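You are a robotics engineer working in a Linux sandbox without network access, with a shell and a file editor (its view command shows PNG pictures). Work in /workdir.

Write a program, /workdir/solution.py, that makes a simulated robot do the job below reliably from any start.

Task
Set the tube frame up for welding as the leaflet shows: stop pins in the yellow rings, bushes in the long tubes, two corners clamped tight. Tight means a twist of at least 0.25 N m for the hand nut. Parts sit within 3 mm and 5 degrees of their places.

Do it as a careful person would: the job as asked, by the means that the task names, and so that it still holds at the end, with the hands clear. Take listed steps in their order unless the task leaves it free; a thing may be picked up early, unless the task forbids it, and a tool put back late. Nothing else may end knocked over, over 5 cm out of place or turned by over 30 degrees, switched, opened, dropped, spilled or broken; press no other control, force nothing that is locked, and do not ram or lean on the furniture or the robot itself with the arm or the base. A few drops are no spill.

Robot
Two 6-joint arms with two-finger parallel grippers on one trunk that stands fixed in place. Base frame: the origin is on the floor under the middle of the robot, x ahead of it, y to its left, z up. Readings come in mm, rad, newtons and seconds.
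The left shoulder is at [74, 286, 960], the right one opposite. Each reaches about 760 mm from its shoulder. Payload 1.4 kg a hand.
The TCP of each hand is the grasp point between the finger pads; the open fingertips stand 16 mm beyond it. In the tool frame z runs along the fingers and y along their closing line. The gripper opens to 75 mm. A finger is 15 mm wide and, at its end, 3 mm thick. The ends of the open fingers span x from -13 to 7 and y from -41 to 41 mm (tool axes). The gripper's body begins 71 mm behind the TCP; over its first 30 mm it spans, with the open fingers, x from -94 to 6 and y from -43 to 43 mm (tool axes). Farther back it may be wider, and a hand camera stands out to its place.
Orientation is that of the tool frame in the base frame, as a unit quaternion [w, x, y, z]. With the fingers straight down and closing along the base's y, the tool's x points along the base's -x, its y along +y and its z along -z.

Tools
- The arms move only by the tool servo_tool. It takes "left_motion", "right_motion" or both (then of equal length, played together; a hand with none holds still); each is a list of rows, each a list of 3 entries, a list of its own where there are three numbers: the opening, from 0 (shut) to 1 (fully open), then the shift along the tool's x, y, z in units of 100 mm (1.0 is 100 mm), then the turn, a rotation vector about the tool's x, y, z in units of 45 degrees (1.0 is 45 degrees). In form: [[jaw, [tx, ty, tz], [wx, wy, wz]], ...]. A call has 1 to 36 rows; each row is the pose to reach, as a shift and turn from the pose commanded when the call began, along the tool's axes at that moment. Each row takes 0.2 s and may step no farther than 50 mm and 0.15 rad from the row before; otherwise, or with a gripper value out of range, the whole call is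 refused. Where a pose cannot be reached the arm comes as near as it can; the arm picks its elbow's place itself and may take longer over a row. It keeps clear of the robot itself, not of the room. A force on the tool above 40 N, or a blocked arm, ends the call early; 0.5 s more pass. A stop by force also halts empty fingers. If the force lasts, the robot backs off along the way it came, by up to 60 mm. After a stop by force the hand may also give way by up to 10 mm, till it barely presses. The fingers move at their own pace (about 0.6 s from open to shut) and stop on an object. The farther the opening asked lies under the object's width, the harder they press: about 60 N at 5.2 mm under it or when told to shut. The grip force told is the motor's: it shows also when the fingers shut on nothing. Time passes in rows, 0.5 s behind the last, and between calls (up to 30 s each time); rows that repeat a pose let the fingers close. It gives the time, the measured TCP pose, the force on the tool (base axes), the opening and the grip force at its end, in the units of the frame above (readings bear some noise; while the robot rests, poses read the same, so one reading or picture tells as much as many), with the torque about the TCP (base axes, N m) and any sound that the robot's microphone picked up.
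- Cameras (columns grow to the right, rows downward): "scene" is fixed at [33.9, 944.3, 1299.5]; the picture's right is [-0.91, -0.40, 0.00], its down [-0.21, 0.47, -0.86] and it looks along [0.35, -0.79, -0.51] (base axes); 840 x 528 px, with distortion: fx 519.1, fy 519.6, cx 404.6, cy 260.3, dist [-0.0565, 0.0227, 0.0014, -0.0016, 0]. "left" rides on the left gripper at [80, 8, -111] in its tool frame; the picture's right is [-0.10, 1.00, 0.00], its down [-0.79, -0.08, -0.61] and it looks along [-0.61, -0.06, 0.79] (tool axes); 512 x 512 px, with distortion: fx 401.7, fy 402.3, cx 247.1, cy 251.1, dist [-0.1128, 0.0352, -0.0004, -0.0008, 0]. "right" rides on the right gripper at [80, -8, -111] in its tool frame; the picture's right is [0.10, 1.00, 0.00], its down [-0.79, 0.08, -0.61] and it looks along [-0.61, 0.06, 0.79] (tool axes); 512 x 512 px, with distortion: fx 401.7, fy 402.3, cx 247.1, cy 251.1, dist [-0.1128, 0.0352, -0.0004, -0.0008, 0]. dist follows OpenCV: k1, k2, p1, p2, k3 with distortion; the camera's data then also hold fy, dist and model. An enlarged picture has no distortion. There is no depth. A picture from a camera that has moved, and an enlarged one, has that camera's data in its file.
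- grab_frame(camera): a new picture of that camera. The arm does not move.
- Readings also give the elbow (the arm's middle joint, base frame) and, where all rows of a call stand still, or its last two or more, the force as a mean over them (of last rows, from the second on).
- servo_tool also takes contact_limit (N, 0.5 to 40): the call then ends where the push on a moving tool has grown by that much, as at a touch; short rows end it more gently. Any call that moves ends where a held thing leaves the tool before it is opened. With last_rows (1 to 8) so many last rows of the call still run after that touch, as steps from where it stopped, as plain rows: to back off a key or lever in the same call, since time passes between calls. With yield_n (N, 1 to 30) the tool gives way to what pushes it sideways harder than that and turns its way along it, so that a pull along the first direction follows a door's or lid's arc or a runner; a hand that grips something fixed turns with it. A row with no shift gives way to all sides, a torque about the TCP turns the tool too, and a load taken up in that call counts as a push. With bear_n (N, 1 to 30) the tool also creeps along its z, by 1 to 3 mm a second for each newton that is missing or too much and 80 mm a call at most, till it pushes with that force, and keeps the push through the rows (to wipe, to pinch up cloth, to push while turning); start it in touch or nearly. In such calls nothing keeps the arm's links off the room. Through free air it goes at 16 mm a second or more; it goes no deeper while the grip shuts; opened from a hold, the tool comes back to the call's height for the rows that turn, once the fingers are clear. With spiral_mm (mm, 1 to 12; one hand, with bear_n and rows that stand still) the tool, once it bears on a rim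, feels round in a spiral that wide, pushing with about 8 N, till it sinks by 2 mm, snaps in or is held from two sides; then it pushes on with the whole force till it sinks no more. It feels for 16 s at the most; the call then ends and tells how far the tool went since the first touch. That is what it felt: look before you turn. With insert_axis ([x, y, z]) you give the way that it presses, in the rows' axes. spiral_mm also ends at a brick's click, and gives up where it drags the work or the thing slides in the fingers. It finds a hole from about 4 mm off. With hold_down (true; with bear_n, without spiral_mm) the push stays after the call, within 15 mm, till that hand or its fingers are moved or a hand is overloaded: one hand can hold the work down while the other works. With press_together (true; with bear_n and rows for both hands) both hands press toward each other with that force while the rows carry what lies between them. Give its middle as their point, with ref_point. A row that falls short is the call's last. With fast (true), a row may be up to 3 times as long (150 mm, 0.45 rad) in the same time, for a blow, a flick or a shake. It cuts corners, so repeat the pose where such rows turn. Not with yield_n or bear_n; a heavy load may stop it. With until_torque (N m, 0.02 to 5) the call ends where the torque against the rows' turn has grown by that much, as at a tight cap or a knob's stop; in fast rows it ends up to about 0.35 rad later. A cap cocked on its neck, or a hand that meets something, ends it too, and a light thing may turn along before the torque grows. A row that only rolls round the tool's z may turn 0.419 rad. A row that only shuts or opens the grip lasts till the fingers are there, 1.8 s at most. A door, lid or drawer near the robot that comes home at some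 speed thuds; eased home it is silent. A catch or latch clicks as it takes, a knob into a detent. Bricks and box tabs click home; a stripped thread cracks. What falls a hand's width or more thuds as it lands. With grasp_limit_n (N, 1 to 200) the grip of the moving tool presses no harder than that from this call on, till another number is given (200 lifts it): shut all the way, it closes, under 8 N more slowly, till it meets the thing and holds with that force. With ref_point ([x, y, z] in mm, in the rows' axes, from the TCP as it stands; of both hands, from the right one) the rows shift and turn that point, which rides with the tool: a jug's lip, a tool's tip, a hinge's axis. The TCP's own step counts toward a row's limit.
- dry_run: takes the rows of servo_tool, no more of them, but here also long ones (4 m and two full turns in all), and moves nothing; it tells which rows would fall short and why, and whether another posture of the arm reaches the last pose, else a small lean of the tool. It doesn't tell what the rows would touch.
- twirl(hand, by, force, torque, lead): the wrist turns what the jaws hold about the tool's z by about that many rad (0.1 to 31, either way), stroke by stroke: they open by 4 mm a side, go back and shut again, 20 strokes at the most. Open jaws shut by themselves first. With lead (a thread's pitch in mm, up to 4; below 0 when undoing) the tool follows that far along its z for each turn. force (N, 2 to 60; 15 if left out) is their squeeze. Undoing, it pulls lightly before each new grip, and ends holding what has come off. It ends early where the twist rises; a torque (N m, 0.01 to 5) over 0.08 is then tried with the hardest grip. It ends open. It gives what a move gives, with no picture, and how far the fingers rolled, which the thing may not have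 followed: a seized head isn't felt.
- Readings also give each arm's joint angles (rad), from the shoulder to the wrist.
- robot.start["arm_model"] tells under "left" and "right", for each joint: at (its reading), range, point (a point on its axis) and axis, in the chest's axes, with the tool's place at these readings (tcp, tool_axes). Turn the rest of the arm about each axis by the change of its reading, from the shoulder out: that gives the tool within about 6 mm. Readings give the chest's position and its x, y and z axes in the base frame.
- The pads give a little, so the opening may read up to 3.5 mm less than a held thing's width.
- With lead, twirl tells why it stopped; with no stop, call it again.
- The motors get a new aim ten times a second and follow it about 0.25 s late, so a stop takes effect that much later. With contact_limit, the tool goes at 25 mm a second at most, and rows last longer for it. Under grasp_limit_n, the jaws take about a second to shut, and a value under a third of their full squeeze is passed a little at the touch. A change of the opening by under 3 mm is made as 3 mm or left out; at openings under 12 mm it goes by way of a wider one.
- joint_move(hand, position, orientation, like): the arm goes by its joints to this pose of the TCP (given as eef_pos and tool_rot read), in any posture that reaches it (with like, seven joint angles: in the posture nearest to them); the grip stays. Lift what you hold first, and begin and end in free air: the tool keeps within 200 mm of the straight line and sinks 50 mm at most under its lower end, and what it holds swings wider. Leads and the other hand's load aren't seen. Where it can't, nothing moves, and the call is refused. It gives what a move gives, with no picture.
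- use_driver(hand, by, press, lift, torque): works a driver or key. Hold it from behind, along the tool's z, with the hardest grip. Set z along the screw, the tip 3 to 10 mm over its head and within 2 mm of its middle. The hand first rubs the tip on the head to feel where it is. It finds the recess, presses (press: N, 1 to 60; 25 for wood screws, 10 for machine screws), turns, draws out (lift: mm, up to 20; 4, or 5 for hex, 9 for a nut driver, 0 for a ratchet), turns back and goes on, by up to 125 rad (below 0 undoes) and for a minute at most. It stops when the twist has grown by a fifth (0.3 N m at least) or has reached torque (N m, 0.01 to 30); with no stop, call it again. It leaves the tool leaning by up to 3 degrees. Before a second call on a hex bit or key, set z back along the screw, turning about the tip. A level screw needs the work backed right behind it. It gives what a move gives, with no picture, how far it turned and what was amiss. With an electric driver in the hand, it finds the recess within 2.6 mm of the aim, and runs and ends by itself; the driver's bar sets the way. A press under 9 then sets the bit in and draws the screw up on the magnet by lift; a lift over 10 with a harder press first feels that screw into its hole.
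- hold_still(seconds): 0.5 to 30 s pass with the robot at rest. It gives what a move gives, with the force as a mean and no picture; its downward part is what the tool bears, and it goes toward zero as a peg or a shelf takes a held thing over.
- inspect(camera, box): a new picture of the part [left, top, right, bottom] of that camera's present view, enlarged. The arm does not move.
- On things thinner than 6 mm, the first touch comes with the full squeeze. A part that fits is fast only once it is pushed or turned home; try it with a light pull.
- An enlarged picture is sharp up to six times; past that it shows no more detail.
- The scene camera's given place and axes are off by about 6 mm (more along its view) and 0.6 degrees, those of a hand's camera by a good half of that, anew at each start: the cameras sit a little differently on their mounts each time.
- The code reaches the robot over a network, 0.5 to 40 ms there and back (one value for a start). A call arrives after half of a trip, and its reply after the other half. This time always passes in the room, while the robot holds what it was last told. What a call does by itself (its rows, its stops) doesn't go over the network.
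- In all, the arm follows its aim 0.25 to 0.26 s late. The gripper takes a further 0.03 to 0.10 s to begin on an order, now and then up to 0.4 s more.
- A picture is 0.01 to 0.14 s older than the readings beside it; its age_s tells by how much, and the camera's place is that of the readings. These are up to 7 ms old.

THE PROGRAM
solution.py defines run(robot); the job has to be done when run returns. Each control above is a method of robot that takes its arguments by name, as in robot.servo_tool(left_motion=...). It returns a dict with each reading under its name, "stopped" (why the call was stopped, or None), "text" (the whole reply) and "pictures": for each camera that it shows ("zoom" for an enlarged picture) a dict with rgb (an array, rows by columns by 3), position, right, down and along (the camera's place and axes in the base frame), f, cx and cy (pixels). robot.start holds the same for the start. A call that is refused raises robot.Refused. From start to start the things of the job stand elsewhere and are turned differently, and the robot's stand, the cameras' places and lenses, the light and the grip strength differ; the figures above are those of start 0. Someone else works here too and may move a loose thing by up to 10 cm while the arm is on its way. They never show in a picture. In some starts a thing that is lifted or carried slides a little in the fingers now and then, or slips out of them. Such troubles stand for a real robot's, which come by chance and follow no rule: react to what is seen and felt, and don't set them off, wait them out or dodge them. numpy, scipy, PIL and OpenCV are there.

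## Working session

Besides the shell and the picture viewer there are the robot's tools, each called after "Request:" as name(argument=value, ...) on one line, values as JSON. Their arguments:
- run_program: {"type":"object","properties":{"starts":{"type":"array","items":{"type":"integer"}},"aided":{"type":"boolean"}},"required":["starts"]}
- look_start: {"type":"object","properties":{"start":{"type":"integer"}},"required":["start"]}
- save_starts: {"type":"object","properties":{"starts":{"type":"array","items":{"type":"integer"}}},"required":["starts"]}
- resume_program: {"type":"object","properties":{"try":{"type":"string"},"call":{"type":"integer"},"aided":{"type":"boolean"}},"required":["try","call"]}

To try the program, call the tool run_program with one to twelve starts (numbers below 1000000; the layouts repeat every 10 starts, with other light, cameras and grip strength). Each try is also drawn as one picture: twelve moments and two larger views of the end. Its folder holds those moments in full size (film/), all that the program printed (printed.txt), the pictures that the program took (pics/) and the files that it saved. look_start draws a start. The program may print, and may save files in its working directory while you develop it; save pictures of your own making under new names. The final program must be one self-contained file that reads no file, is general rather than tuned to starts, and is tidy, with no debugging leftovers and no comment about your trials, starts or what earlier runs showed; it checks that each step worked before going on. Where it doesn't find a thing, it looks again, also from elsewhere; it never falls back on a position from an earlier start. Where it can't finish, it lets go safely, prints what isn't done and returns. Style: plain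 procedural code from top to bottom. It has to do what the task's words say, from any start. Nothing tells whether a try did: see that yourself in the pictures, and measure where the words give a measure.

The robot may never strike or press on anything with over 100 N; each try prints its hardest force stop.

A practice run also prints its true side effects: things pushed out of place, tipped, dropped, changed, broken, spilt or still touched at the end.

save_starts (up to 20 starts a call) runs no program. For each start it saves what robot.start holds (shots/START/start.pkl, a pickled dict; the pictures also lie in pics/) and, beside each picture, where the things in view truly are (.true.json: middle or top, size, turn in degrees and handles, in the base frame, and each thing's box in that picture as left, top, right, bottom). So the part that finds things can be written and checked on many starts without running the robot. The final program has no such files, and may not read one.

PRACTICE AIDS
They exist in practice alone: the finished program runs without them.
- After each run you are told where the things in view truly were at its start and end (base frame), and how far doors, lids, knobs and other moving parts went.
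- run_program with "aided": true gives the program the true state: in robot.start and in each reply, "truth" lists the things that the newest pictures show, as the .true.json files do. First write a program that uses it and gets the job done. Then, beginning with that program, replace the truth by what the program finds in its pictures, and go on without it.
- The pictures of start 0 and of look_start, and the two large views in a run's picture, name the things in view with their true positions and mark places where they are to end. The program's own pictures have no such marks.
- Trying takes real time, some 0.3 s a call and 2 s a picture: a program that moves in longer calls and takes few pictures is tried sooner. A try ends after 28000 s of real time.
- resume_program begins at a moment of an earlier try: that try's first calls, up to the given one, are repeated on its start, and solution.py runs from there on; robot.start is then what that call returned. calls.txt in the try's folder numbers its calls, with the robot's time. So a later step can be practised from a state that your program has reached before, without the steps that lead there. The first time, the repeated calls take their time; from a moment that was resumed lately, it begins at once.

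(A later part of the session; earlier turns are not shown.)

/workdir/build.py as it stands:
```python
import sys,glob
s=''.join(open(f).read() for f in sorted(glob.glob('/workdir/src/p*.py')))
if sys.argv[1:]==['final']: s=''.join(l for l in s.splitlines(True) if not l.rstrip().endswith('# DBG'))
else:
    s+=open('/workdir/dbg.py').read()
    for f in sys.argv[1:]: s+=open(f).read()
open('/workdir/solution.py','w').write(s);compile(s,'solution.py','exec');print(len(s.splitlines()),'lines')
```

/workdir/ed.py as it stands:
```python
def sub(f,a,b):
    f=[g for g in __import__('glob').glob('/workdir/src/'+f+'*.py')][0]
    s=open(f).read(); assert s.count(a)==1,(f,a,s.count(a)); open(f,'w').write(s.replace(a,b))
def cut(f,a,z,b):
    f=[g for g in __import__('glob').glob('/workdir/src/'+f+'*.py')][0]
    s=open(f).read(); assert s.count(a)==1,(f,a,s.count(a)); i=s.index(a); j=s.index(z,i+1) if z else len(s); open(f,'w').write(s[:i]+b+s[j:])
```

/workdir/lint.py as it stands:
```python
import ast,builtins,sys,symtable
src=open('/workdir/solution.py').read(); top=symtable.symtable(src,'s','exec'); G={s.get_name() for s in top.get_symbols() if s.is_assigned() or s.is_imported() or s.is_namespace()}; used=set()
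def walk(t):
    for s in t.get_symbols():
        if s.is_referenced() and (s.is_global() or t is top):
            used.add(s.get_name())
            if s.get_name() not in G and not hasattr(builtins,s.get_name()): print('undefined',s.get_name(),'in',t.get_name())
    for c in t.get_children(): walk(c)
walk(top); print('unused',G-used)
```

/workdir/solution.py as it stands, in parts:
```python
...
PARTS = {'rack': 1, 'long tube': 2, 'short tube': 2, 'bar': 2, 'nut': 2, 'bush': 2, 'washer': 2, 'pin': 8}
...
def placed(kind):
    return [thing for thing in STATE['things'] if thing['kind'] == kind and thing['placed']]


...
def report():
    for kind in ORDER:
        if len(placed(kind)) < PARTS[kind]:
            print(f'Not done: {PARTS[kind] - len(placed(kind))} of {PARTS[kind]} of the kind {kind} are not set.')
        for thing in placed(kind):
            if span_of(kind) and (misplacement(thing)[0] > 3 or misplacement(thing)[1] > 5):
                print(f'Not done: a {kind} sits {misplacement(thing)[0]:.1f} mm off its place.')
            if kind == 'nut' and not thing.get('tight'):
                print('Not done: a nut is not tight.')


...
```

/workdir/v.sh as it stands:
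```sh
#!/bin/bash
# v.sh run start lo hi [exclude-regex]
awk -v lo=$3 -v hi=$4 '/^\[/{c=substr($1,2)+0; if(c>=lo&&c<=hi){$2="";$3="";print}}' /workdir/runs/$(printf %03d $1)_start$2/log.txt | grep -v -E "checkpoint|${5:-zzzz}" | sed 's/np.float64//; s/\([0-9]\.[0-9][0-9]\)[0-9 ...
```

View /tmp/m.png

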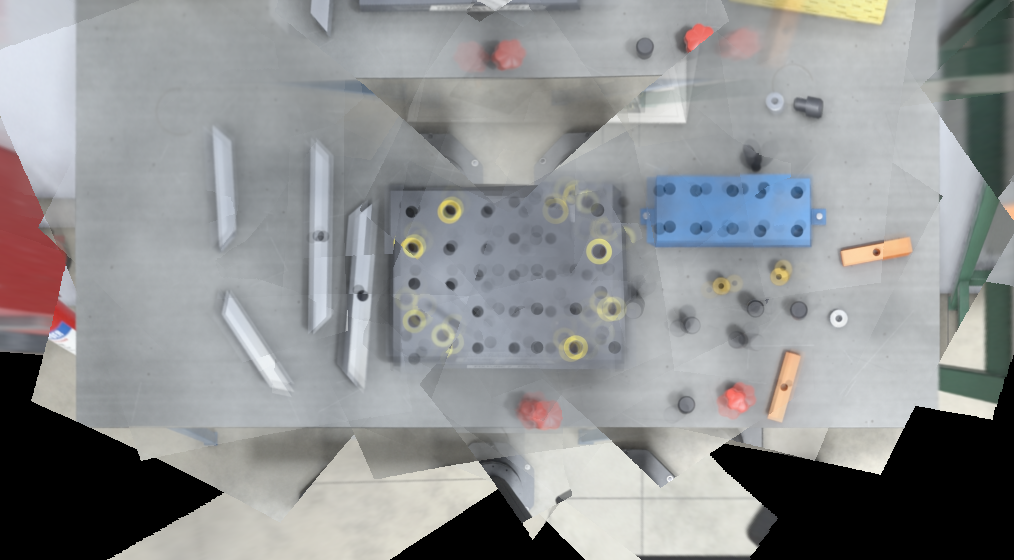

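```bash
cd /workdir; ./v.sh 37 131 610 660 'sight|settled|trim' 170 | head -14; echo; ./v.sh 37 129 750 800 'sight|settled|trim' 170 | head -24; echo; ./v.sh 37 128 195 270 'sight|settled|trim' 170 | head -34;  for s in 122 123 124 125 126 127 128 129 130 131 133; do grep -B1 -E 'NUT' runs/037_start$s/log.txt | grep -A1 twist | grep -v '^--' | awk '{printf "%s ", $0; if (NR%2==0) print ""}' | sed -E 's/\[[0-9]+ [0-9]+s [0-9:]+\]//g; s/\[[^]]*\]/ /' | tr -s ' ' | cut -c1-110; done
```

```text
[612 dip [ 1.92 -0.88 7.2 ] [-2.43 1.05 -0.01 -0.9 1.2 -0.13] [ 0.05 0.95 0.16 0.6 0.57 -0.36]
[613 pushed [-0.96 0.97 34.74 -0.56 1.34 -0.43] [-0.14 0.57 1.06 -1.48 0.26 -0.34]
[614 PLUMB [ 1.76 0.55 26.78 -1.14 0.68 -0.21] [ 0.01 -0.62 0.12 -0.47 -0.54 -0.02]
[615 pushed [ 2.2 0.17 10.13 -0.93 0.99 -0.45] [-0.1 0.83 1.21 -2.12 -0.87 0.01]
[616 pushed [ 2.35 0.78 9.88 -0.79 0.94 -0.57] [-0.19 1.3 0.44 -1.55 -0.93 0.02]
[617 PLUMB [ 1.29 0.08 4.66 -1.25 0.47 -0.37] [ 0.16 0.06 -0.58 -0.52 -0.87 0.22]
[618 pushed [ 1.83 0.8 2.48 -1.32 0.65 -0.41] [ 0.06 0.47 -0.47 -0.57 -0.9 0.11]
[623 PUT bar 0.95 [-0. 0. -0.06] [ 0. 0.52 -0.16]
[623 MOVE bar [ 55.78 -553.27 -27. ] [-50. 100.] right 3.3 [-11/-6>-9/0 gaps [8, 8]]
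[626 seen bar 0.75 [-0. 0. 0.18] [-1.94 -0.09 0.44]
[629 MISHAP the fingers did not get down beside a bar
[638 REVIEWED 3 {'bar': 0} [('bar', (0.81), array([ 55., -554., -27.]), array([-0., -0., 1.]))]
[638 MOVE bar [ 55.23 -553.88 -27. ] [-50. 100.] right 3.3 [-11/-6>-9/0 gaps [8, 8]]
[642 seen bar 0.83 [-0. 0. -0.04] [-0.53 1.26 0.63]

[750 drawn [1.13 1.38 2.7 ] [ 0.21 -0.42 -0.35 0.59 0.09 0.29]
[759 REVIEWED 3 {'nut': 0} [('nut', (0.96), array([ 185., -192., -17.]), array([ 0.85, -0.14, 0.5 ]))]
[759 DRAGGED [ 185.24 -192.09 -16.9 80.68 0.85 -0.14 0.5 ] [ 172.94 -182.12 -19. 12.45 -0. 0. 1. ]
[759 MOVE nut [ 185.24 -192.09 -16.9 ] [ -25. -225.] right 11.3 [49/-10>20/0 gaps [5, 8]] ROUGH 48
[761 seen nut 0.82 [-0. 6.17 3.56] [ 2.07 0.16 -0.14]
[764 closed 40.0 [ 1.66 -0.84 2.45 0.15 -0.48 0.06]
[770 dip [0.57 2.9 6.14] [ 0.65 0.17 -1. 0.1 -0.11 0.2 ] [ 0.1 1.78 -0.18 -0.02 0.18 0.04]
[774 PUT nut 0.49 [ 0. 0. -0.35] [ 3.84 -2.66 -1.33]
[774 MISHAP a nut is not where it was left
[784 REVIEWED 3 {'nut': 0} [('nut', (0.85), array([ -19., -224., -15.]), array([-0.09, -1. , -0. ]))]
[784 MOVE nut [ -19.32 -223.52 -14.7 ] [ 50. -100.] right 5.2 [-40/0>50/0 gaps [8, 8]]
[786 seen nut 0.98 [-0. 1.56 0. ] [-0.09 0.11 -0.94]
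[789 closed 38.4 [ 0.27 1.06 0.11 -0.08 0.24 0.09]
[793 grip 0.53 0.53 [ 0.32 0.08 -0.13 -0.07]
[797 dip [-0.03 -0.41 2.75] [ 2.24 -0.12 -2.87 -0.03 -0.33 0.18] [-0.04 1.3 -0.59 0.47 0.27 -0.08]
[798 grip 0.56 0.57 [ 0.08 0.21 0.03 -0.08]
[798 MISS 0 [0.1 1.9] -2.95 news [ 0.01 0.34 -0.5 ]
[800 started -120.0 [ 1.1 -2.58 -0.63] [ 0.06 -0.15 0.15 -0.23 -0.48 -0.28] [ 0.03 -0.08 -0.03]

[195 PUT pin 0.84 [ 0. -0. -0.] [ 0.66 1.05 -0.57]
[195 MOVE pin [ -77.56 -400.92 -13.5 ] [ 100. -100.] right 1.7 [34/0>35/0 gaps [8, 8]]
[199 seen pin 0.96 [-0. 0. 0.] [ 0.03 -3.59 -0.94]
[203 closed 22.7 [-1.07 0.08 -1.48 -0.01 -0.28 0.06]
[207 grip 0.64 0.78 [ 1.28 0.35 -2.6 -3.09]
[212 dip [2.02 0.83 6.53] [ 0.27 -0.41 -7.47 0.93 -0.03 0.12] [-0.12 0.54 -0.63 0.47 0.74 0.14]
[213 pushed [ 0.65 1.2 2.32 0.74 -0.29 0.29] [-0.2 0.83 0.41 -0.52 0.72 0.01]
[214 pushed [-0.06 0.71 1.89 0.86 -0.24 0.23] [-0.22 0.92 0.16 0.85 0.63 0.01]
[218 PUT pin 0.27 [-0. -0. -0.] [7.89 8.75 3.2 ]
[218 MISHAP a pin is not where it was left
[228 REVIEWED 3 {} [('washer', (0.96), array([ 305., -296., -30.]), array([-0., -0., 1.]))]
[228 MOVE pin [ -33.95 -480.14 -13.5 ] [-100. -150.] right 2.9 [9/0>9/0 gaps [8, 8]]
[231 seen pin 0.93 [-0. -0. 0.] [ 2.32 -1.3 -1.19]
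[236 closed 22.7 [-0.87 -0.11 -1.22 0.15 -0.87 -0.79]
[239 grip 0.98 1.0 [ 0.66 0.13 -0.35 0. ]
[243 dip [1.66 2.17 4.33] [ 0.95 -1.19 -3.32 0.25 0.22 0.26] [ 0.14 0.73 -0.1 0.17 -0.11 0.12]
[244 pushed [ 0.67 -0.44 7.34 0.07 -0.14 0.15] [ 0.04 0.58 -0.06 0.08 -0.2 0.09]
[245 pushed [ 0.37 0.5 0.04 -0.13 -0.46 0.14] [-0.04 0.65 0.04 -0.15 -0.26 0. ]
[248 PUT pin 0.45 [ 0. -0. 0.] [-4.56 -1.23 -1.09]
[248 MISHAP a pin is not where it was left
[256 REVIEWED 3 {'pin': 0} [('pin', (0.81), array([-100., -150., 2.]), array([-0., -0., 1.]))]
[256 MOVE pin [-100.31 -149.98 1.5 ] [-50. 150.] left 0.5 [0/0>0/0 gaps [8, 8]]
[261 seen pin 0.82 [-0. 0. 0.] [-0.81 -1.6 -0.64]
[265 closed 22.7 [-0.33 0.31 -2.56 -0.04 0.1 -0.13]
[270 grip 0.48 0.82 [ 0.91 -0.2 0.34 -0.1 ]
 twist 7 -4.24 [0.12 0.2 0.67] NUT right 0.78 [ 49.87 -99.75 63.5 ] 63.22 2.15 
 twist 4 -1.77 [0.51 0.24 0.61] NUT left 0.93 [ 50.36 -99.94 63.49] 62.99 1.49 
 twist 4 -2.41 [ 0.11 -0.74 0.95] NUT left 0.97 [ 49.6 -99.95 63.79] 63.49 0.15 
 twist 7 -3.38 [0.28 0.09 0.75] NUT right 0.91 [ 50.23 -100.2 63.35] 62.67 0.09 
```

```bash
cd /workdir; python3 - <<'E'
from ed import *
sub('p9',"print(f'Not done: {PARTS[kind] - len(placed(kind))} of {PARTS[kind]} of the kind {kind} are not set.')","print(f'Not done: {kind}, {PARTS[kind] - len(placed(kind))} of {PARTS[kind]} not set.')")
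E
python3 build.py final; python3 lint.py; grep -n -i -E 'DBG|say\(|open\(|pickle|truth|trial|earlier|traceback|sleep|log_|checkpoint' solution.py; grep -n -i -E '(#|""").*\b(start|starts|run|runs|tries|tried)\b' solution.py; awk 'length>120' solution.py | wc -l; python3 -c "
import ast;ast.parse(open('/workdir/solution.py').read());print('ok')"; diff old/final_036.py solution.py; cp solution.py old/final_038.py; cp -r src old/src_038; sed -n 410,500p solution.py
```

```text
2360 lines
unused {'_', 'run'}
214:    """A mitred square tube along x, its long side towards +y. Faces run anticlockwise seen from outside."""
534:    """Points at even steps in the picture round a closed loop, and the way the loop runs at each."""
1758:# Where to aim, beside the best guess, in the tries to get a part in.
0
ok
2326c2326
<             print(f'Not done: {PARTS[kind] - len(placed(kind))} of {PARTS[kind]} of the kind {kind} are not set.')
---
>             print(f'Not done: {kind}, {PARTS[kind] - len(placed(kind))} of {PARTS[kind]} not set.')
    uv = pixels(view, GRID[:, None, None] + rim[:, None] * radii, camera)
    colours = colours_at(view, uv, cv2.INTER_CUBIC)
    profiles = np.where(RINGED[:, None, None], colours @ [.5, .5, -1], -colours @ BRIGHT)
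    found, slope = steepest(-np.gradient(profiles, offsets, axis=-1), offsets)
    usable = visible(view, uv).all(2) & (slope > 3)
    basis = np.c_[rim[:, :2], np.ones(len(rim))]
    holes, middles = [], []
    for hole in np.flatnonzero(usable.mean(1) > 0.75):
        weight = usable[hole] * 1.0
        for _ in range(6):
            fit = np.linalg.lstsq(basis * weight[:, None], found[hole] * weight, rcond=None)[0]
            miss = found[hole] - basis @ fit
            weight = usable[hole] / np.sqrt(1 + (miss / 0.2) ** 2)
        if (usable[hole] & (abs(miss) < 0.4)).mean() > 0.75 and abs(fit[2]) < 0.5:
            holes.append(hole)
            middles.append(GRID[hole] + [fit[0], fit[1], 0])
    return pixels(view, np.reshape(middles, (-1, 3)), camera), GRID[holes]


def sight_plate(view, camera, spread):
    """Set the view's camera by the plate's holes. Gives that as evidence on the arm's errors, or None."""
    guess = camera
    for reach in (3.5, 1.6):
        uv, holes = measure_holes(view, camera, reach)
        if len(holes) < 3:
            return None
        camera, doubt = camera_from(view, uv, holes, guess, 3)
    if np.median(length(pixels(view, holes, camera) - uv)) > 0.6:
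        return None
    view['camera'] = camera_from(view, uv, holes, guess, spread)[0]
    doubt = doubt + np.diag([0.3, 0.3, 0.2, 0.0012, 0.0012, 0.0012]) ** 2
    return view['q'], view['drive'], camera, inverse(np.linalg.cholesky(doubt))


def calibrate(hand):
    arm = STATE[hand]
    q, drive, cameras, weights = (np.array(column) for column in zip(*arm['sightings']))
    torques = weight_torques(q)

    def misses(scaled):
        errors = ERROR_MEAN + scaled.reshape(6, 6) * ERROR_SPREAD
        tools = arm_base(hand, errors) @ chain(q + joint_errors(errors, torques, drive))[-1]
        steps = step_of(inverse(tools) @ cameras @ inverse(MOUNT[hand] @ pose_of(errors[4])))
        return np.r_[(weights @ steps[..., None]).ravel(), scaled]

    start = (arm['errors'] - ERROR_MEAN) / np.maximum(ERROR_SPREAD, 1e-9)
    found = least_squares(misses, start.ravel(), loss='soft_l1', f_scale=2.5, ftol=1e-4)
    arm['errors'] = ERROR_MEAN + found.x.reshape(6, 6) * ERROR_SPREAD
    return np.median(abs(found.fun[:-36]))


def rough_plate(views):
    """The plate's middle from the yellow rings in the views, good to a few centimetres."""
    rings = [on_plane(view, uv[ringed], 0) for view in views for uv, ringed in [dark_spots(view)]]
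    rings = np.vstack(rings)
    if len(rings) < 4:
        return None
    middles = (rings[:, None] - GRID[RINGED]).reshape(-1, 3)
    miss = length(rings[:, None] - GRID[RINGED] - middles[:, None, None]).min(2)
    return middles[np.maximum(0, 1 - (miss / 40) ** 2).sum(1).argmax()]


def learn_errors(hand, views):
    sightings = STATE[hand]['sightings']
    for view in sorted(views, key=lambda view: -dark_spots(view)[1].sum()):
        place_view(view)
        camera = match_holes(view)
        sighting = None if camera is None and not sightings else sight_plate(
            view, view['camera'] if camera is None else camera, 3)
        if sighting:
            sightings.append(sighting)
            calibrate(hand)
    for view in views:
        place_view(view)
    return len(sightings) >= 5 and calibrate(hand) < 1.5


# ---------------------------------------------------------------- heights of the scene

CORNER, CELLS = np.array([-450.0, -800.0]), (1600, 950)


def part(kind, T, **more):
    return dict(kind=kind, T=T, placed=False, **more)


def solids_of(thing):
    return [carry(thing['T'], solid) for solid in SHAPES[thing['kind']]['solids']]


def raise_to(heights, solid):
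```

Request:
run_program(starts=[134,135,136,137,138,139,140,141,142,143])

```text
start 134: the program ran to its end; ended at 1889 s after 1087 calls; force stops 0; side effects: none; picture: runs/038_start134/film.png
truly, at the start (base frame, mm): stop pin middle [331.0, -110.0, 760.0], turned 149.0 degrees; stop pin middle [457.0, -152.0, 760.0], turned -166.0 degrees; stop pin middle [731.0, -215.0, 760.0], turned 78.0 degrees; stop pin middle [502.0, -226.0, 760.0], turned 99.0 degrees; stop pin middle [381.0, -185.0, 760.0], turned 133.0 degrees; stop pin middle [391.0, -318.0, 760.0], turned 66.0 degrees; stop pin middle [725.0, -298.0, 760.0], turned 126.0 degrees; stop pin middle [741.0, -395.0, 760.0], turned -59.0 degrees; long tube middle [522.0, 345.0, 752.0], turned -178.0 degrees; long tube middle [492.0, 292.0, 752.0], turned -3.0 degrees; short tube middle [618.0, 530.0, 752.0], turned 142.0 degrees; short tube middle [569.0, 428.0, 752.0], turned 177.0 degrees; bronze bush middle [501.0, -319.0, 759.0], turned -170.0 degrees; clamp bar middle [593.0, -466.0, 747.0], turned 178.0 degrees; thick washer middle [357.0, -304.0, 744.0], turned -52.0 degrees; bronze bush middle [475.0, -391.0, 759.0], turned 107.0 degrees
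truly, at the end (base frame, mm): stop pin middle [430.0, -50.0, 775.0], turned 29.0 degrees; stop pin middle [480.0, -100.0, 775.0], turned 102.0 degrees; stop pin middle [580.0, 200.0, 775.0], turned 84.0 degrees; stop pin middle [580.0, -100.0, 775.0], turned 141.0 degrees; stop pin middle [430.0, 150.0, 775.0], turned -167.0 degrees; stop pin middle [630.0, -50.0, 775.0], turned 153.0 degrees; stop pin middle [480.0, 200.0, 775.0], turned 144.0 degrees; stop pin middle [630.0, 150.0, 775.0], turned -99.0 degrees; long tube middle [605.0, 50.0, 786.0], turned 90.0 degrees; long tube middle [454.0, 50.0, 786.0], turned -90.0 degrees; short tube middle [530.0, -76.0, 786.0], turned 0.0 degrees; short tube middle [531.0, 175.0, 786.0], turned -180.0 degrees; bronze bush middle [454.0, 50.0, 794.0], turned -60.0 degrees; clamp bar middle [480.0, 150.0, 806.0], turned -135.0 degrees; thick washer middle [480.0, 150.0, 817.0], turned -88.0 degrees; bronze bush middle [606.0, 50.0, 794.0], turned -123.0 degrees

start 135: the program ran to its end; ended at 1910 s after 1074 calls; force stops 0; side effects: none; picture: runs/038_start135/film.png
truly, at the start (base frame, mm): stop pin middle [449.0, -218.0, 760.0], turned -72.0 degrees; stop pin middle [333.0, -377.0, 760.0], turned -75.0 degrees; stop pin middle [345.0, -235.0, 760.0], turned -64.0 degrees; stop pin middle [633.0, -187.0, 760.0], turned 34.0 degrees; stop pin middle [499.0, -239.0, 771.0], turned -79.0 degrees; stop pin middle [493.0, -440.0, 760.0], turned 39.0 degrees; stop pin middle [446.0, -139.0, 760.0], turned 104.0 degrees; stop pin middle [281.0, -167.0, 760.0], turned 87.0 degrees; long tube middle [406.0, 398.0, 752.0], turned -178.0 degrees; long tube middle [405.0, 298.0, 752.0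], turned -1.0 degrees; short tube middle [360.0, 624.0, 752.0], turned 68.0 degrees; short tube middle [325.0, 488.0, 752.0], turned 14.0 degrees; bronze bush middle [295.0, -293.0, 759.0], turned -103.0 degrees; clamp bar middle [270.0, -43.0, 747.0], turned 114.0 degrees; thick washer middle [408.0, -298.0, 744.0], turned -156.0 degrees; bronze bush middle [492.0, -101.0, 751.0], turned 151.0 degrees
truly, at the end (base frame, mm): stop pin middle [380.0, 250.0, 775.0], turned 108.0 degrees; stop pin middle [330.0, 201.0, 775.0], turned 55.0 degrees; stop pin middle [530.0, 200.0, 775.0], turned 64.0 degrees; stop pin middle [530.0, 0.0, 775.0], turned 1.0 degrees; stop pin middle [480.0, 251.0, 775.0], turned -52.0 degrees; stop pin middle [330.0, 0.0, 775.0], turned -42.0 degrees; long tube middle [505.0, 101.0, 786.0], turned 90.0 degrees; long tube middle [354.0, 100.0, 786.0], turned -90.0 degrees; short tube middle [430.0, 225.0, 786.0], turned -180.0 degrees; short tube middle [429.0, -25.0, 786.0], turned 0.0 degrees; bronze bush middle [354.0, 100.0, 794.0], turned 57.0 degrees; clamp bar middle [380.0, 200.0, 806.0], turned -135.0 degrees; thick washer middle [380.0, 201.0, 817.0], turned -12.0 degrees; bronze bush middle [505.0, 101.0, 794.0], turned 52.0 degrees; clamp bar middle [480.0, -1.0, 806.0], turned 45.0 degrees; thick washer middle [480.0, 0.0, 817.0], turned -85.0 degrees

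start 136: the program ran to its end; ended at 1851 s after 1066 calls; force stops 0; side effects: none; picture: runs/038_start136/film.png
truly, at the start (base frame, mm): stop pin middle [638.0, 63.0, 760.0], turned -24.0 degrees; stop pin middle [554.0, -98.0, 760.0], turned 65.0 degrees; stop pin middle [392.0, -213.0, 760.0], turned -82.0 degrees; stop pin middle [385.0, -296.0, 760.0], turned 139.0 degrees; stop pin middle [415.0, -132.0, 760.0], turned 97.0 degrees; stop pin middle [451.0, -288.0, 760.0], turned 95.0 degrees; stop pin middle [650.0, -195.0, 760.0], turned 143.0 degrees; stop pin middle [658.0, -419.0, 760.0], turned -109.0 degrees; long tube middle [519.0, 406.0, 752.0], turned 175.0 degrees; long tube middle [524.0, 317.0, 752.0], turned 2.0 degrees; short tube middle [524.0, 623.0, 752.0], turned 81.0 degrees; short tube middle [455.0, 478.0, 752.0], turned -5.0 degrees; bronze bush middle [540.0, -435.0, 759.0], turned 66.0 degrees; clamp bar middle [322.0, -9.0, 747.0], turned -88.0 degrees; thick washer middle [420.0, -375.0, 744.0], turned 135.0 degrees; bronze bush middle [296.0, -100.0, 759.0], turned -104.0 degrees
truly, at the end (base frame, mm): stop pin middle [380.0, 200.0, 775.0], turned 35.0 degrees; stop pin middle [380.0, 0.0, 775.0], turned 9.0 degrees; stop pin middle [580.0, 200.0, 775.0], turned -131.0 degrees; stop pin middle [430.0, -50.0, 775.0], turned -34.0 degrees; stop pin middle [430.0, 251.0, 775.0], turned 174.0 degrees; stop pin middle [530.0, 251.0, 775.0], turned 51.0 degrees; long tube middle [556.0, 100.0, 786.0], turned 90.0 degrees; long tube middle [405.0, 101.0, 786.0], turned -90.0 degrees; short tube middle [481.0, 226.0, 786.0], turned -180.0 degrees; short tube middle [479.0, -26.0, 786.0], turned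 0.0 degrees; bronze bush middle [556.0, 100.0, 794.0], turned 123.0 degrees; clamp bar middle [430.0, 201.0, 806.0], turned 46.0 degrees; thick washer middle [430.0, 200.0, 817.0], turned -80.0 degrees; bronze bush middle [405.0, 101.0, 794.0], turned -4.0 degrees; hand nut middle [430.0, 200.0, 837.0], turned 6.0 degrees

start 137: the program ran to its end; ended at 1815 s after 1026 calls; force stops 0; side effects: none; picture: runs/038_start137/film.png
truly, at the start (base frame, mm): stop pin middle [247.0, -394.0, 760.0], turned -19.0 degrees; stop pin middle [356.0, -661.0, 760.0], turned -71.0 degrees; stop pin middle [534.0, -337.0, 760.0], turned 28.0 degrees; stop pin middle [514.0, -714.0, 760.0], turned -91.0 degrees; stop pin middle [562.0, -536.0, 760.0], turned 0.0 degrees; stop pin middle [292.0, -533.0, 760.0], turned 142.0 degrees; stop pin middle [459.0, -719.0, 760.0], turned -111.0 degrees; stop pin middle [291.0, -603.0, 760.0], turned 104.0 degrees; long tube middle [404.0, 310.0, 752.0], turned 176.0 degrees; long tube middle [401.0, 30.0, 752.0], turned 8.0 degrees; short tube middle [394.0, 229.0, 752.0], turned -172.0 degrees; short tube middle [522.0, 139.0, 752.0], turned -156.0 degrees; bronze bush middle [586.0, -475.0, 759.0], turned -78.0 degrees; clamp bar middle [397.0, -446.0, 747.0], turned 79.0 degrees; thick washer middle [651.0, -578.0, 744.0], turned -103.0 degrees; bronze bush middle [256.0, -474.0, 759.0], turned -100.0 degrees
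truly, at the end (base frame, mm): stop pin middle [280.0, -300.0, 775.0], turned 102.0 degrees; stop pin middle [280.0, -100.0, 775.0], turned -122.0 degrees; stop pin middle [480.0, -300.0, 775.0], turned -2.0 degrees; stop pin middle [330.0, -50.0, 775.0], turned 49.0 degrees; stop pin middle [480.0, -100.0, 775.0], turned 31.0 degrees; stop pin middle [430.0, -350.0, 775.0], turned -57.0 degrees; stop pin middle [430.0, -50.0, 775.0], turned -92.0 degrees; stop pin middle [330.0, -350.0, 775.0], turned -106.0 degrees; long tube middle [306.0, -200.0, 786.0], turned -90.0 degrees; long tube middle [455.0, -200.0, 786.0], turned 90.0 degrees; short tube middle [381.0, -326.0, 786.0], turned 0.0 degrees; short tube middle [381.0, -75.0, 786.0], turned -180.0 degrees; bronze bush middle [455.0, -199.0, 794.0], turned -58.0 degrees; clamp bar middle [430.0, -299.0, 806.0], turned -135.0 degrees; thick washer middle [331.0, -100.0, 817.0], turned -29.0 degrees; bronze bush middle [306.0, -200.0, 794.0], turned -161.0 degrees

start 138: the program ran to its end; ended at 1803 s after 1035 calls; force stops 0; side effects: none; picture: runs/038_start138/film.png
truly, at the start (base frame, mm): stop pin middle [372.0, -256.0, 760.0], turned -11.0 degrees; stop pin middle [425.0, -102.0, 760.0], turned -160.0 degrees; stop pin middle [314.0, -175.0, 760.0], turned -16.0 degrees; stop pin middle [447.0, -381.0, 760.0], turned -17.0 degrees; stop pin middle [403.0, -302.0, 760.0], turned -80.0 degrees; stop pin middle [301.0, -341.0, 760.0], turned -153.0 degrees; stop pin middle [514.0, -281.0, 760.0], turned -29.0 degrees; stop pin middle [697.0, -244.0, 760.0], turned -164.0 degrees; long tube middle [599.0, 395.0, 752.0], turned -179.0 degrees; long tube middle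 [400.0, 322.0, 752.0], turned 172.0 degrees; short tube middle [547.0, 581.0, 752.0], turned -53.0 degrees; short tube middle [374.0, 471.0, 752.0], turned 0.0 degrees; bronze bush middle [753.0, -398.0, 759.0], turned -97.0 degrees; clamp bar middle [473.0, -197.0, 747.0], turned -87.0 degrees; thick washer middle [318.0, -386.0, 744.0], turned 25.0 degrees; bronze bush middle [428.0, -217.0, 759.0], turned 9.0 degrees
truly, at the end (base frame, mm): stop pin middle [380.0, 200.0, 775.0], turned 21.0 degrees; stop pin middle [380.0, 0.0, 775.0], turned -132.0 degrees; stop pin middle [430.0, 250.0, 775.0], turned -77.0 degrees; stop pin middle [580.0, 0.0, 775.0], turned 11.0 degrees; stop pin middle [580.0, 200.0, 775.0], turned -53.0 degrees; stop pin middle [530.0, 250.0, 775.0], turned -173.0 degrees; long tube middle [405.0, 100.0, 786.0], turned -90.0 degrees; long tube middle [555.0, 100.0, 786.0], turned 90.0 degrees; short tube middle [480.0, 225.0, 786.0], turned -179.0 degrees; short tube middle [481.0, -25.0, 786.0], turned 0.0 degrees; bronze bush middle [554.0, 100.0, 794.0], turned -17.0 degrees; clamp bar middle [529.0, 0.0, 806.0], turned -135.0 degrees; thick washer middle [530.0, 0.0, 817.0], turned 100.0 degrees; bronze bush middle [405.0, 100.0, 794.0], turned 119.0 degrees; clamp bar middle [429.0, 200.0, 806.0], turned -135.0 degrees; thick washer middle [430.0, 200.0, 817.0], turned 82.0 degrees

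start 139: the program ran to its end; ended at 3810 s after 2002 calls; force stops 0; side effects: none; picture: runs/038_start139/film.png
truly, at the start (base frame, mm): stop pin middle [520.0, -458.0, 760.0], turned 2.0 degrees; stop pin middle [496.0, -189.0, 760.0], turned 128.0 degrees; stop pin middle [489.0, -412.0, 760.0], turned 50.0 degrees; stop pin middle [472.0, -352.0, 760.0], turned 117.0 degrees; stop pin middle [342.0, -142.0, 760.0], turned -132.0 degrees; stop pin middle [595.0, -461.0, 760.0], turned -125.0 degrees; stop pin middle [615.0, -142.0, 760.0], turned 91.0 degrees; stop pin middle [536.0, -375.0, 752.0], turned 90.0 degrees; long tube middle [532.0, 359.0, 752.0], turned -5.0 degrees; long tube middle [544.0, 271.0, 752.0], turned -7.0 degrees; short tube middle [571.0, 510.0, 752.0], turned -76.0 degrees; short tube middle [398.0, 521.0, 752.0], turned 90.0 degrees; bronze bush middle [680.0, -78.0, 759.0], turned 126.0 degrees; clamp bar middle [756.0, -348.0, 747.0], turned 6.0 degrees; thick washer middle [371.0, -277.0, 744.0], turned -162.0 degrees; bronze bush middle [612.0, -511.0, 759.0], turned -166.0 degrees
truly, at the end (base frame, mm): stop pin middle [480.0, 201.0, 775.0], turned -38.0 degrees; stop pin middle [430.0, 150.0, 775.0], turned 16.0 degrees; stop pin middle [580.0, -100.0, 775.0], turned 106.0 degrees; stop pin middle [430.0, -50.0, 775.0], turned -61.0 degrees; stop pin middle [630.0, -50.0, 775.0], turned -167.0 degrees; stop pin middle [630.0, 150.0, 775.0], turned 21.0 degrees; stop pin middle [580.0, 201.0, 775.0], turned -161.0 degrees; long tube middle [606.0, 50.0, 786.0], turned 90.0 degrees; long tube middle [455.0, 49.0, 786.0], turned -90.0 degrees; short tube middle [531.0, 175.0, 786.0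], turned -180.0 degrees; short tube middle [530.0, -75.0, 786.0], turned 0.0 degrees; bronze bush middle [605.0, 50.0, 794.0], turned 136.0 degrees; clamp bar middle [580.0, -49.0, 806.0], turned 46.0 degrees; thick washer middle [580.0, -50.0, 817.0], turned 131.0 degrees; bronze bush middle [455.0, 49.0, 794.0], turned -146.0 degrees; clamp bar middle [480.0, 150.0, 806.0], turned -134.0 degrees

start 140: the program ran to its end; ended at 2254 s after 1183 calls; force stops 0; side effects: none; picture: runs/038_start140/film.png
truly, at the start (base frame, mm): stop pin middle [313.0, -107.0, 760.0], turned 51.0 degrees; stop pin middle [505.0, -374.0, 760.0], turned 91.0 degrees; stop pin middle [496.0, -248.0, 760.0], turned -127.0 degrees; stop pin middle [686.0, -276.0, 760.0], turned -146.0 degrees; stop pin middle [398.0, -315.0, 760.0], turned 119.0 degrees; stop pin middle [555.0, -397.0, 752.0], turned 180.0 degrees; stop pin middle [667.0, -241.0, 752.0], turned 90.0 degrees; long tube middle [477.0, 293.0, 752.0], turned 0.0 degrees; long tube middle [588.0, 356.0, 752.0], turned 5.0 degrees; short tube middle [378.0, 566.0, 752.0], turned -14.0 degrees; short tube middle [575.0, 445.0, 752.0], turned -11.0 degrees; bronze bush middle [624.0, -454.0, 759.0], turned 106.0 degrees; clamp bar middle [490.0, -158.0, 747.0], turned -106.0 degrees; thick washer middle [740.0, -375.0, 744.0], turned -96.0 degrees; bronze bush middle [642.0, -334.0, 751.0], turned 84.0 degrees; clamp bar middle [394.0, -181.0, 747.0], turned 90.0 degrees
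truly, at the end (base frame, mm): stop pin middle [380.0, 0.0, 775.0], turned -168.0 degrees; stop pin middle [530.0, 250.0, 775.0], turned 9.0 degrees; stop pin middle [380.0, 200.0, 775.0], turned -130.0 degrees; stop pin middle [430.0, -50.0, 775.0], turned -36.0 degrees; stop pin middle [580.0, 0.0, 775.0], turned -46.0 degrees; stop pin middle [530.0, -50.0, 775.0], turned 52.0 degrees; stop pin middle [430.0, 250.0, 775.0], turned -161.0 degrees; stop pin middle [580.0, 200.0, 775.0], turned 20.0 degrees; long tube middle [555.0, 100.0, 786.0], turned 90.0 degrees; long tube middle [405.0, 99.0, 786.0], turned -90.0 degrees; short tube middle [481.0, 226.0, 786.0], turned -180.0 degrees; short tube middle [480.0, -26.0, 786.0], turned 0.0 degrees; bronze bush middle [404.0, 99.0, 794.0], turned 116.0 degrees; clamp bar middle [530.0, 0.0, 806.0], turned -135.0 degrees; thick washer middle [430.0, 200.0, 817.0], turned -36.0 degrees; bronze bush middle [555.0, 100.0, 794.0], turned 96.0 degrees

start 141: the program ran to its end; ended at 1593 s after 880 calls; force stops 0; side effects: none; picture: runs/038_start141/film.png
truly, at the start (base frame, mm): stop pin middle [541.0, -132.0, 760.0], turned -175.0 degrees; stop pin middle [216.0, -325.0, 760.0], turned -23.0 degrees; stop pin middle [246.0, -605.0, 760.0], turned -60.0 degrees; stop pin middle [360.0, -516.0, 760.0], turned 117.0 degrees; stop pin middle [393.0, -661.0, 760.0], turned -72.0 degrees; stop pin middle [545.0, -694.0, 760.0], turned -104.0 degrees; stop pin middle [310.0, -542.0, 760.0], turned -137.0 degrees; stop pin middle [397.0, -530.0, 752.0], turned 111.0 degrees; long tube middle [414.0, 91.0, 752.0], turned 180.0 degrees; long tube middle [380.0, 20.0, 752.0], turned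 -5.0 degrees; short tube middle [440.0, 313.0, 752.0], turned -137.0 degrees; short tube middle [500.0, 167.0, 752.0], turned -21.0 degrees; bronze bush middle [597.0, -565.0, 759.0], turned -21.0 degrees; clamp bar middle [435.0, -753.0, 747.0], turned -110.0 degrees; thick washer middle [337.0, -719.0, 744.0], turned -161.0 degrees; bronze bush middle [301.0, -397.0, 759.0], turned -28.0 degrees
truly, at the end (base frame, mm): stop pin middle [480.0, -100.0, 775.0], turned 5.0 degrees; stop pin middle [280.0, -300.0, 775.0], turned -53.0 degrees; stop pin middle [330.0, -50.0, 775.0], turned 96.0 degrees; stop pin middle [330.0, -350.0, 775.0], turned -171.0 degrees; stop pin middle [480.0, -300.0, 775.0], turned -2.0 degrees; stop pin middle [280.0, -100.0, 775.0], turned 27.0 degrees; stop pin middle [430.0, -50.0, 775.0], turned -66.0 degrees; long tube middle [456.0, -200.0, 786.0], turned 90.0 degrees; long tube middle [305.0, -199.0, 786.0], turned -90.0 degrees; short tube middle [380.0, -74.0, 786.0], turned -180.0 degrees; short tube middle [380.0, -325.0, 786.0], turned 0.0 degrees; bronze bush middle [455.0, -200.0, 794.0], turned -1.0 degrees; clamp bar middle [331.0, -100.0, 806.0], turned -135.0 degrees; thick washer middle [330.0, -100.0, 817.0], turned 44.0 degrees; bronze bush middle [305.0, -199.0, 794.0], turned 73.0 degrees; clamp bar middle [431.0, -300.0, 806.0], turned 45.0 degrees

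start 142: the program ran to its end; ended at 1865 s after 1063 calls; force stops 0; side effects: none; picture: runs/038_start142/film.png
truly, at the start (base frame, mm): stop pin middle [509.0, -140.0, 760.0], turned 172.0 degrees; stop pin middle [340.0, -217.0, 760.0], turned 169.0 degrees; stop pin middle [490.0, -321.0, 760.0], turned -172.0 degrees; stop pin middle [441.0, -304.0, 760.0], turned 7.0 degrees; stop pin middle [481.0, -388.0, 760.0], turned 37.0 degrees; stop pin middle [700.0, -324.0, 760.0], turned 19.0 degrees; stop pin middle [782.0, -404.0, 752.0], turned -12.0 degrees; stop pin middle [464.0, -218.0, 760.0], turned 141.0 degrees; long tube middle [589.0, 331.0, 752.0], turned 179.0 degrees; long tube middle [506.0, 276.0, 752.0], turned -5.0 degrees; short tube middle [658.0, 474.0, 752.0], turned -177.0 degrees; short tube middle [431.0, 433.0, 752.0], turned 34.0 degrees; bronze bush middle [537.0, -367.0, 759.0], turned 8.0 degrees; clamp bar middle [571.0, -502.0, 747.0], turned -80.0 degrees; thick washer middle [473.0, -446.0, 744.0], turned 20.0 degrees; bronze bush middle [520.0, -275.0, 759.0], turned -34.0 degrees
truly, at the end (base frame, mm): stop pin middle [580.0, 201.0, 775.0], turned -42.0 degrees; stop pin middle [430.0, -49.0, 775.0], turned 106.0 degrees; stop pin middle [580.0, -100.0, 775.0], turned 118.0 degrees; stop pin middle [430.0, 150.0, 775.0], turned 127.0 degrees; stop pin middle [630.0, -50.0, 775.0], turned 137.0 degrees; stop pin middle [480.0, 200.0, 775.0], turned 49.0 degrees; stop pin middle [630.0, 150.0, 775.0], turned 76.0 degrees; long tube middle [605.0, 51.0, 786.0], turned 90.0 degrees; long tube middle [454.0, 50.0, 786.0], turned -90.0 degrees; short tube middle [529.0, 176.0, 786.0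], turned 180.0 degrees; short tube middle [530.0, -76.0, 786.0], turned 0.0 degrees; bronze bush middle [605.0, 51.0, 794.0], turned 128.0 degrees; clamp bar middle [480.0, 150.0, 806.0], turned 45.0 degrees; thick washer middle [580.0, -50.0, 817.0], turned -25.0 degrees; clamp bar middle [580.0, -50.0, 806.0], turned 45.0 degrees; thick washer middle [480.0, 150.0, 817.0], turned -26.0 degrees

start 143: the program ran to its end; ended at 1911 s after 1049 calls; force stops 0; side effects: none; picture: runs/038_start143/film.png
truly, at the start (base frame, mm): stop pin middle [448.0, -357.0, 760.0], turned -162.0 degrees; stop pin middle [510.0, -303.0, 760.0], turned -128.0 degrees; stop pin middle [674.0, 5.0, 752.0], turned -41.0 degrees; stop pin middle [652.0, -94.0, 760.0], turned -24.0 degrees; stop pin middle [311.0, -222.0, 760.0], turned 37.0 degrees; stop pin middle [534.0, -395.0, 752.0], turned 87.0 degrees; stop pin middle [697.0, -362.0, 760.0], turned 70.0 degrees; stop pin middle [359.0, -209.0, 760.0], turned 72.0 degrees; long tube middle [459.0, 391.0, 752.0], turned -179.0 degrees; long tube middle [526.0, 315.0, 752.0], turned 2.0 degrees; short tube middle [551.0, 597.0, 752.0], turned -61.0 degrees; short tube middle [367.0, 446.0, 752.0], turned 0.0 degrees; bronze bush middle [755.0, -277.0, 759.0], turned 136.0 degrees; clamp bar middle [714.0, -189.0, 747.0], turned -99.0 degrees; thick washer middle [642.0, -39.0, 744.0], turned 34.0 degrees; bronze bush middle [697.0, -414.0, 759.0], turned 98.0 degrees
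truly, at the end (base frame, mm): stop pin middle [380.0, 200.0, 775.0], turned -2.0 degrees; stop pin middle [580.0, 200.0, 775.0], turned -157.0 degrees; stop pin middle [380.0, 0.0, 775.0], turned 117.0 degrees; stop pin middle [530.0, 251.0, 775.0], turned -95.0 degrees; stop pin middle [430.0, 250.0, 775.0], turned 128.0 degrees; stop pin middle [430.0, -50.0, 775.0], turned 151.0 degrees; long tube middle [555.0, 99.0, 786.0], turned 90.0 degrees; long tube middle [405.0, 100.0, 786.0], turned -90.0 degrees; short tube middle [481.0, 226.0, 786.0], turned -180.0 degrees; short tube middle [479.0, -25.0, 786.0], turned 0.0 degrees; bronze bush middle [555.0, 99.0, 794.0], turned 166.0 degrees; clamp bar middle [430.0, 200.0, 806.0], turned -135.0 degrees; thick washer middle [530.0, 1.0, 817.0], turned 63.0 degrees; bronze bush middle [404.0, 100.0, 794.0], turned 106.0 degrees; clamp bar middle [530.0, 0.0, 806.0], turned 44.0 degrees; thick washer middle [430.0, 200.0, 817.0], turned 16.0 degrees
```

```bash
cd /workdir; ls runs | tail -15; ls runs/038_start139; for d in runs/038_start1*; do echo $d $(wc -l < $d/calls.txt) left:$(grep -c -i "left the tool" $d/calls.txt) thud:$(grep -c -i "thud" $d/calls.txt) printed:$(wc -c < $d/printed.txt); done; cmp solution.py old/final_038.py && echo same
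```

```text
037_start129
037_start130
037_start131
037_start132
037_start133
038_start134
038_start135
038_start136
038_start137
038_start138
038_start139
038_start140
038_start141
038_start142
038_start143
calls.txt
film
film.png
pics
printed.txt
solution.py
runs/038_start134 1087 left:0 thud:0 printed:0
runs/038_start135 1074 left:0 thud:0 printed:0
runs/038_start136 1066 left:0 thud:0 printed:0
runs/038_start137 1026 left:0 thud:0 printed:0
runs/038_start138 1035 left:0 thud:0 printed:0
runs/038_start139 2002 left:0 thud:0 printed:0
runs/038_start140 1183 left:0 thud:0 printed:0
runs/038_start141 880 left:0 thud:0 printed:0
runs/038_start142 1063 left:0 thud:0 printed:0
runs/038_start143 1049 left:0 thud:0 printed:0
same
```

```bash
cd /workdir; head -30 runs/038_start139/calls.txt | cut -c1-220; echo ...; tail -10 runs/038_start139/calls.txt | cut -c1-220
```

```text
1 1.9 s joint_move
2 2.8 s joint_move
3 6.2 s servo_tool
4 6.2 s grab_frame
5 8.7 s servo_tool
6 8.7 s grab_frame
7 10.8 s servo_tool
8 10.8 s grab_frame
9 14.4 s servo_tool
10 17.6 s servo_tool
11 17.6 s grab_frame
12 20.1 s servo_tool
13 20.1 s grab_frame
14 22.1 s servo_tool
15 22.2 s grab_frame
16 26.4 s servo_tool
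17 26.4 s grab_frame
18 29.2 s servo_tool
19 30.0 s servo_tool
20 30.0 s grab_frame
21 32.6 s servo_tool
22 32.6 s grab_frame
23 35.9 s servo_tool
24 39.0 s servo_tool
25 39.0 s grab_frame
26 42.0 s servo_tool
27 42.1 s grab_frame
28 44.9 s servo_tool
29 44.9 s grab_frame
30 47.4 s servo_tool
...
1993 3792.3 s servo_tool
1994 3793.0 s servo_tool
1995 3796.4 s servo_tool
1996 3799.7 s servo_tool
1997 3799.8 s grab_frame
1998 3803.4 s servo_tool
1999 3804.2 s servo_tool
2000 3804.2 s grab_frame
2001 3808.2 s servo_tool
2002 3809.6 s servo_tool
```

View /workdir/runs/038_start139/film.png

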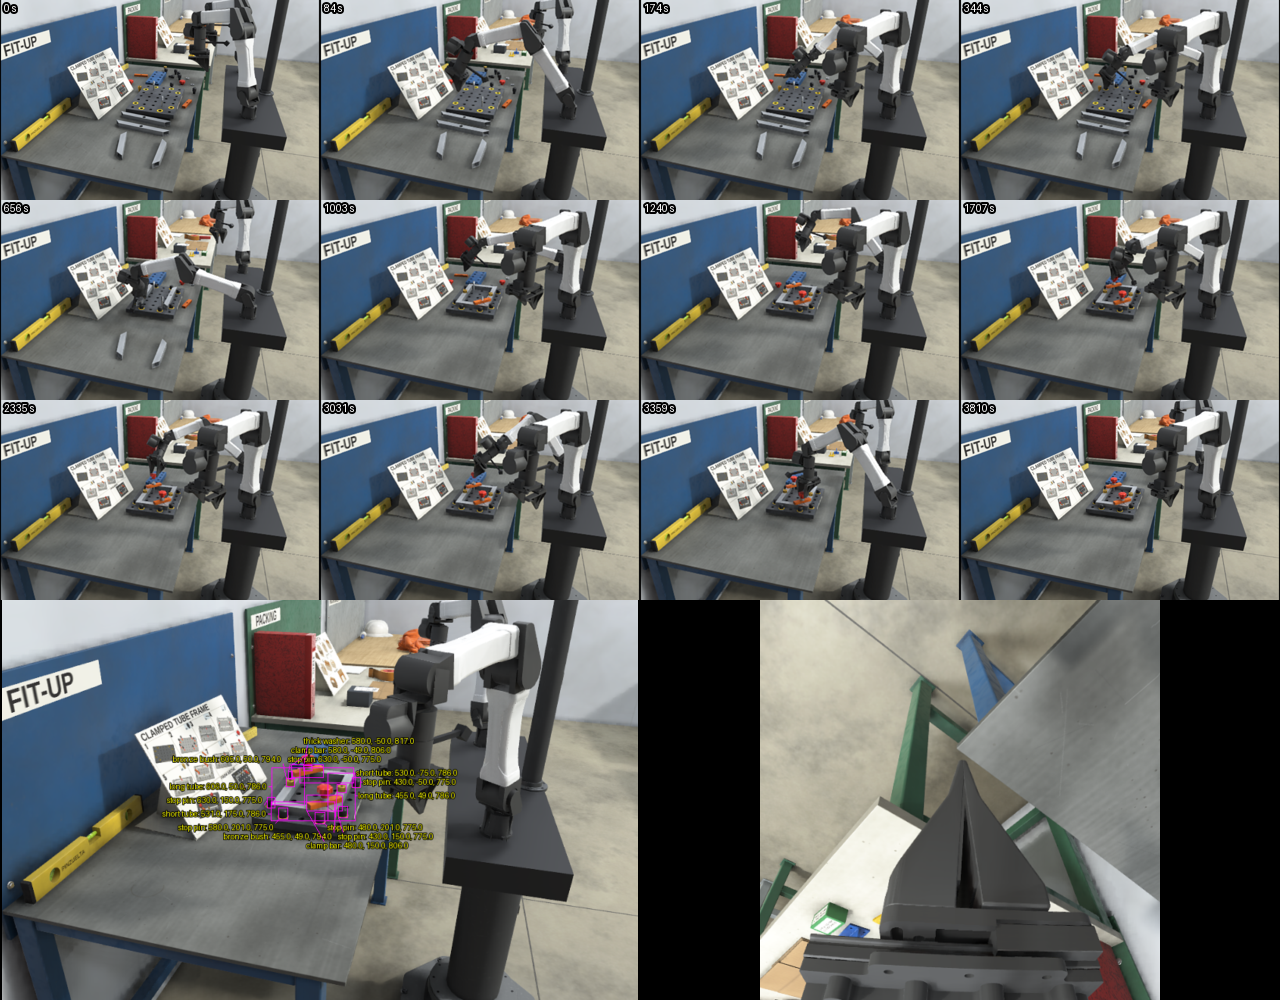

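```bash
cd /workdir; for s in 139 140 138; do echo == $s; awk '{print $4}' runs/038_start$s/calls.txt | sort | uniq -c; grep -n -E "twirl" runs/038_start$s/calls.txt | awk '{printf "%s@%s ", $1,$2}'; echo; done; ls runs/038_start139/film; ls runs/038_start139/pics | wc -l; ls runs/038_start139/pics | tail -8
```

```text
== 139
    254 grab_frame
      2 joint_move
   1746 servo_tool

== 140
    195 grab_frame
      5 joint_move
    983 servo_tool

== 138
    157 grab_frame
      2 joint_move
    876 servo_tool

00_0s.png
01_84s.png
02_174s.png
03_344s.png
04_656s.png
05_1003s.png
06_1240s.png
07_1707s.png
08_2335s.png
09_3031s.png
10_3359s.png
11_3810s.png
514
967_right.json
967_right.png
974_right.json
974_right.png
979_right.json
979_right.png
993_right.json
993_right.png
```

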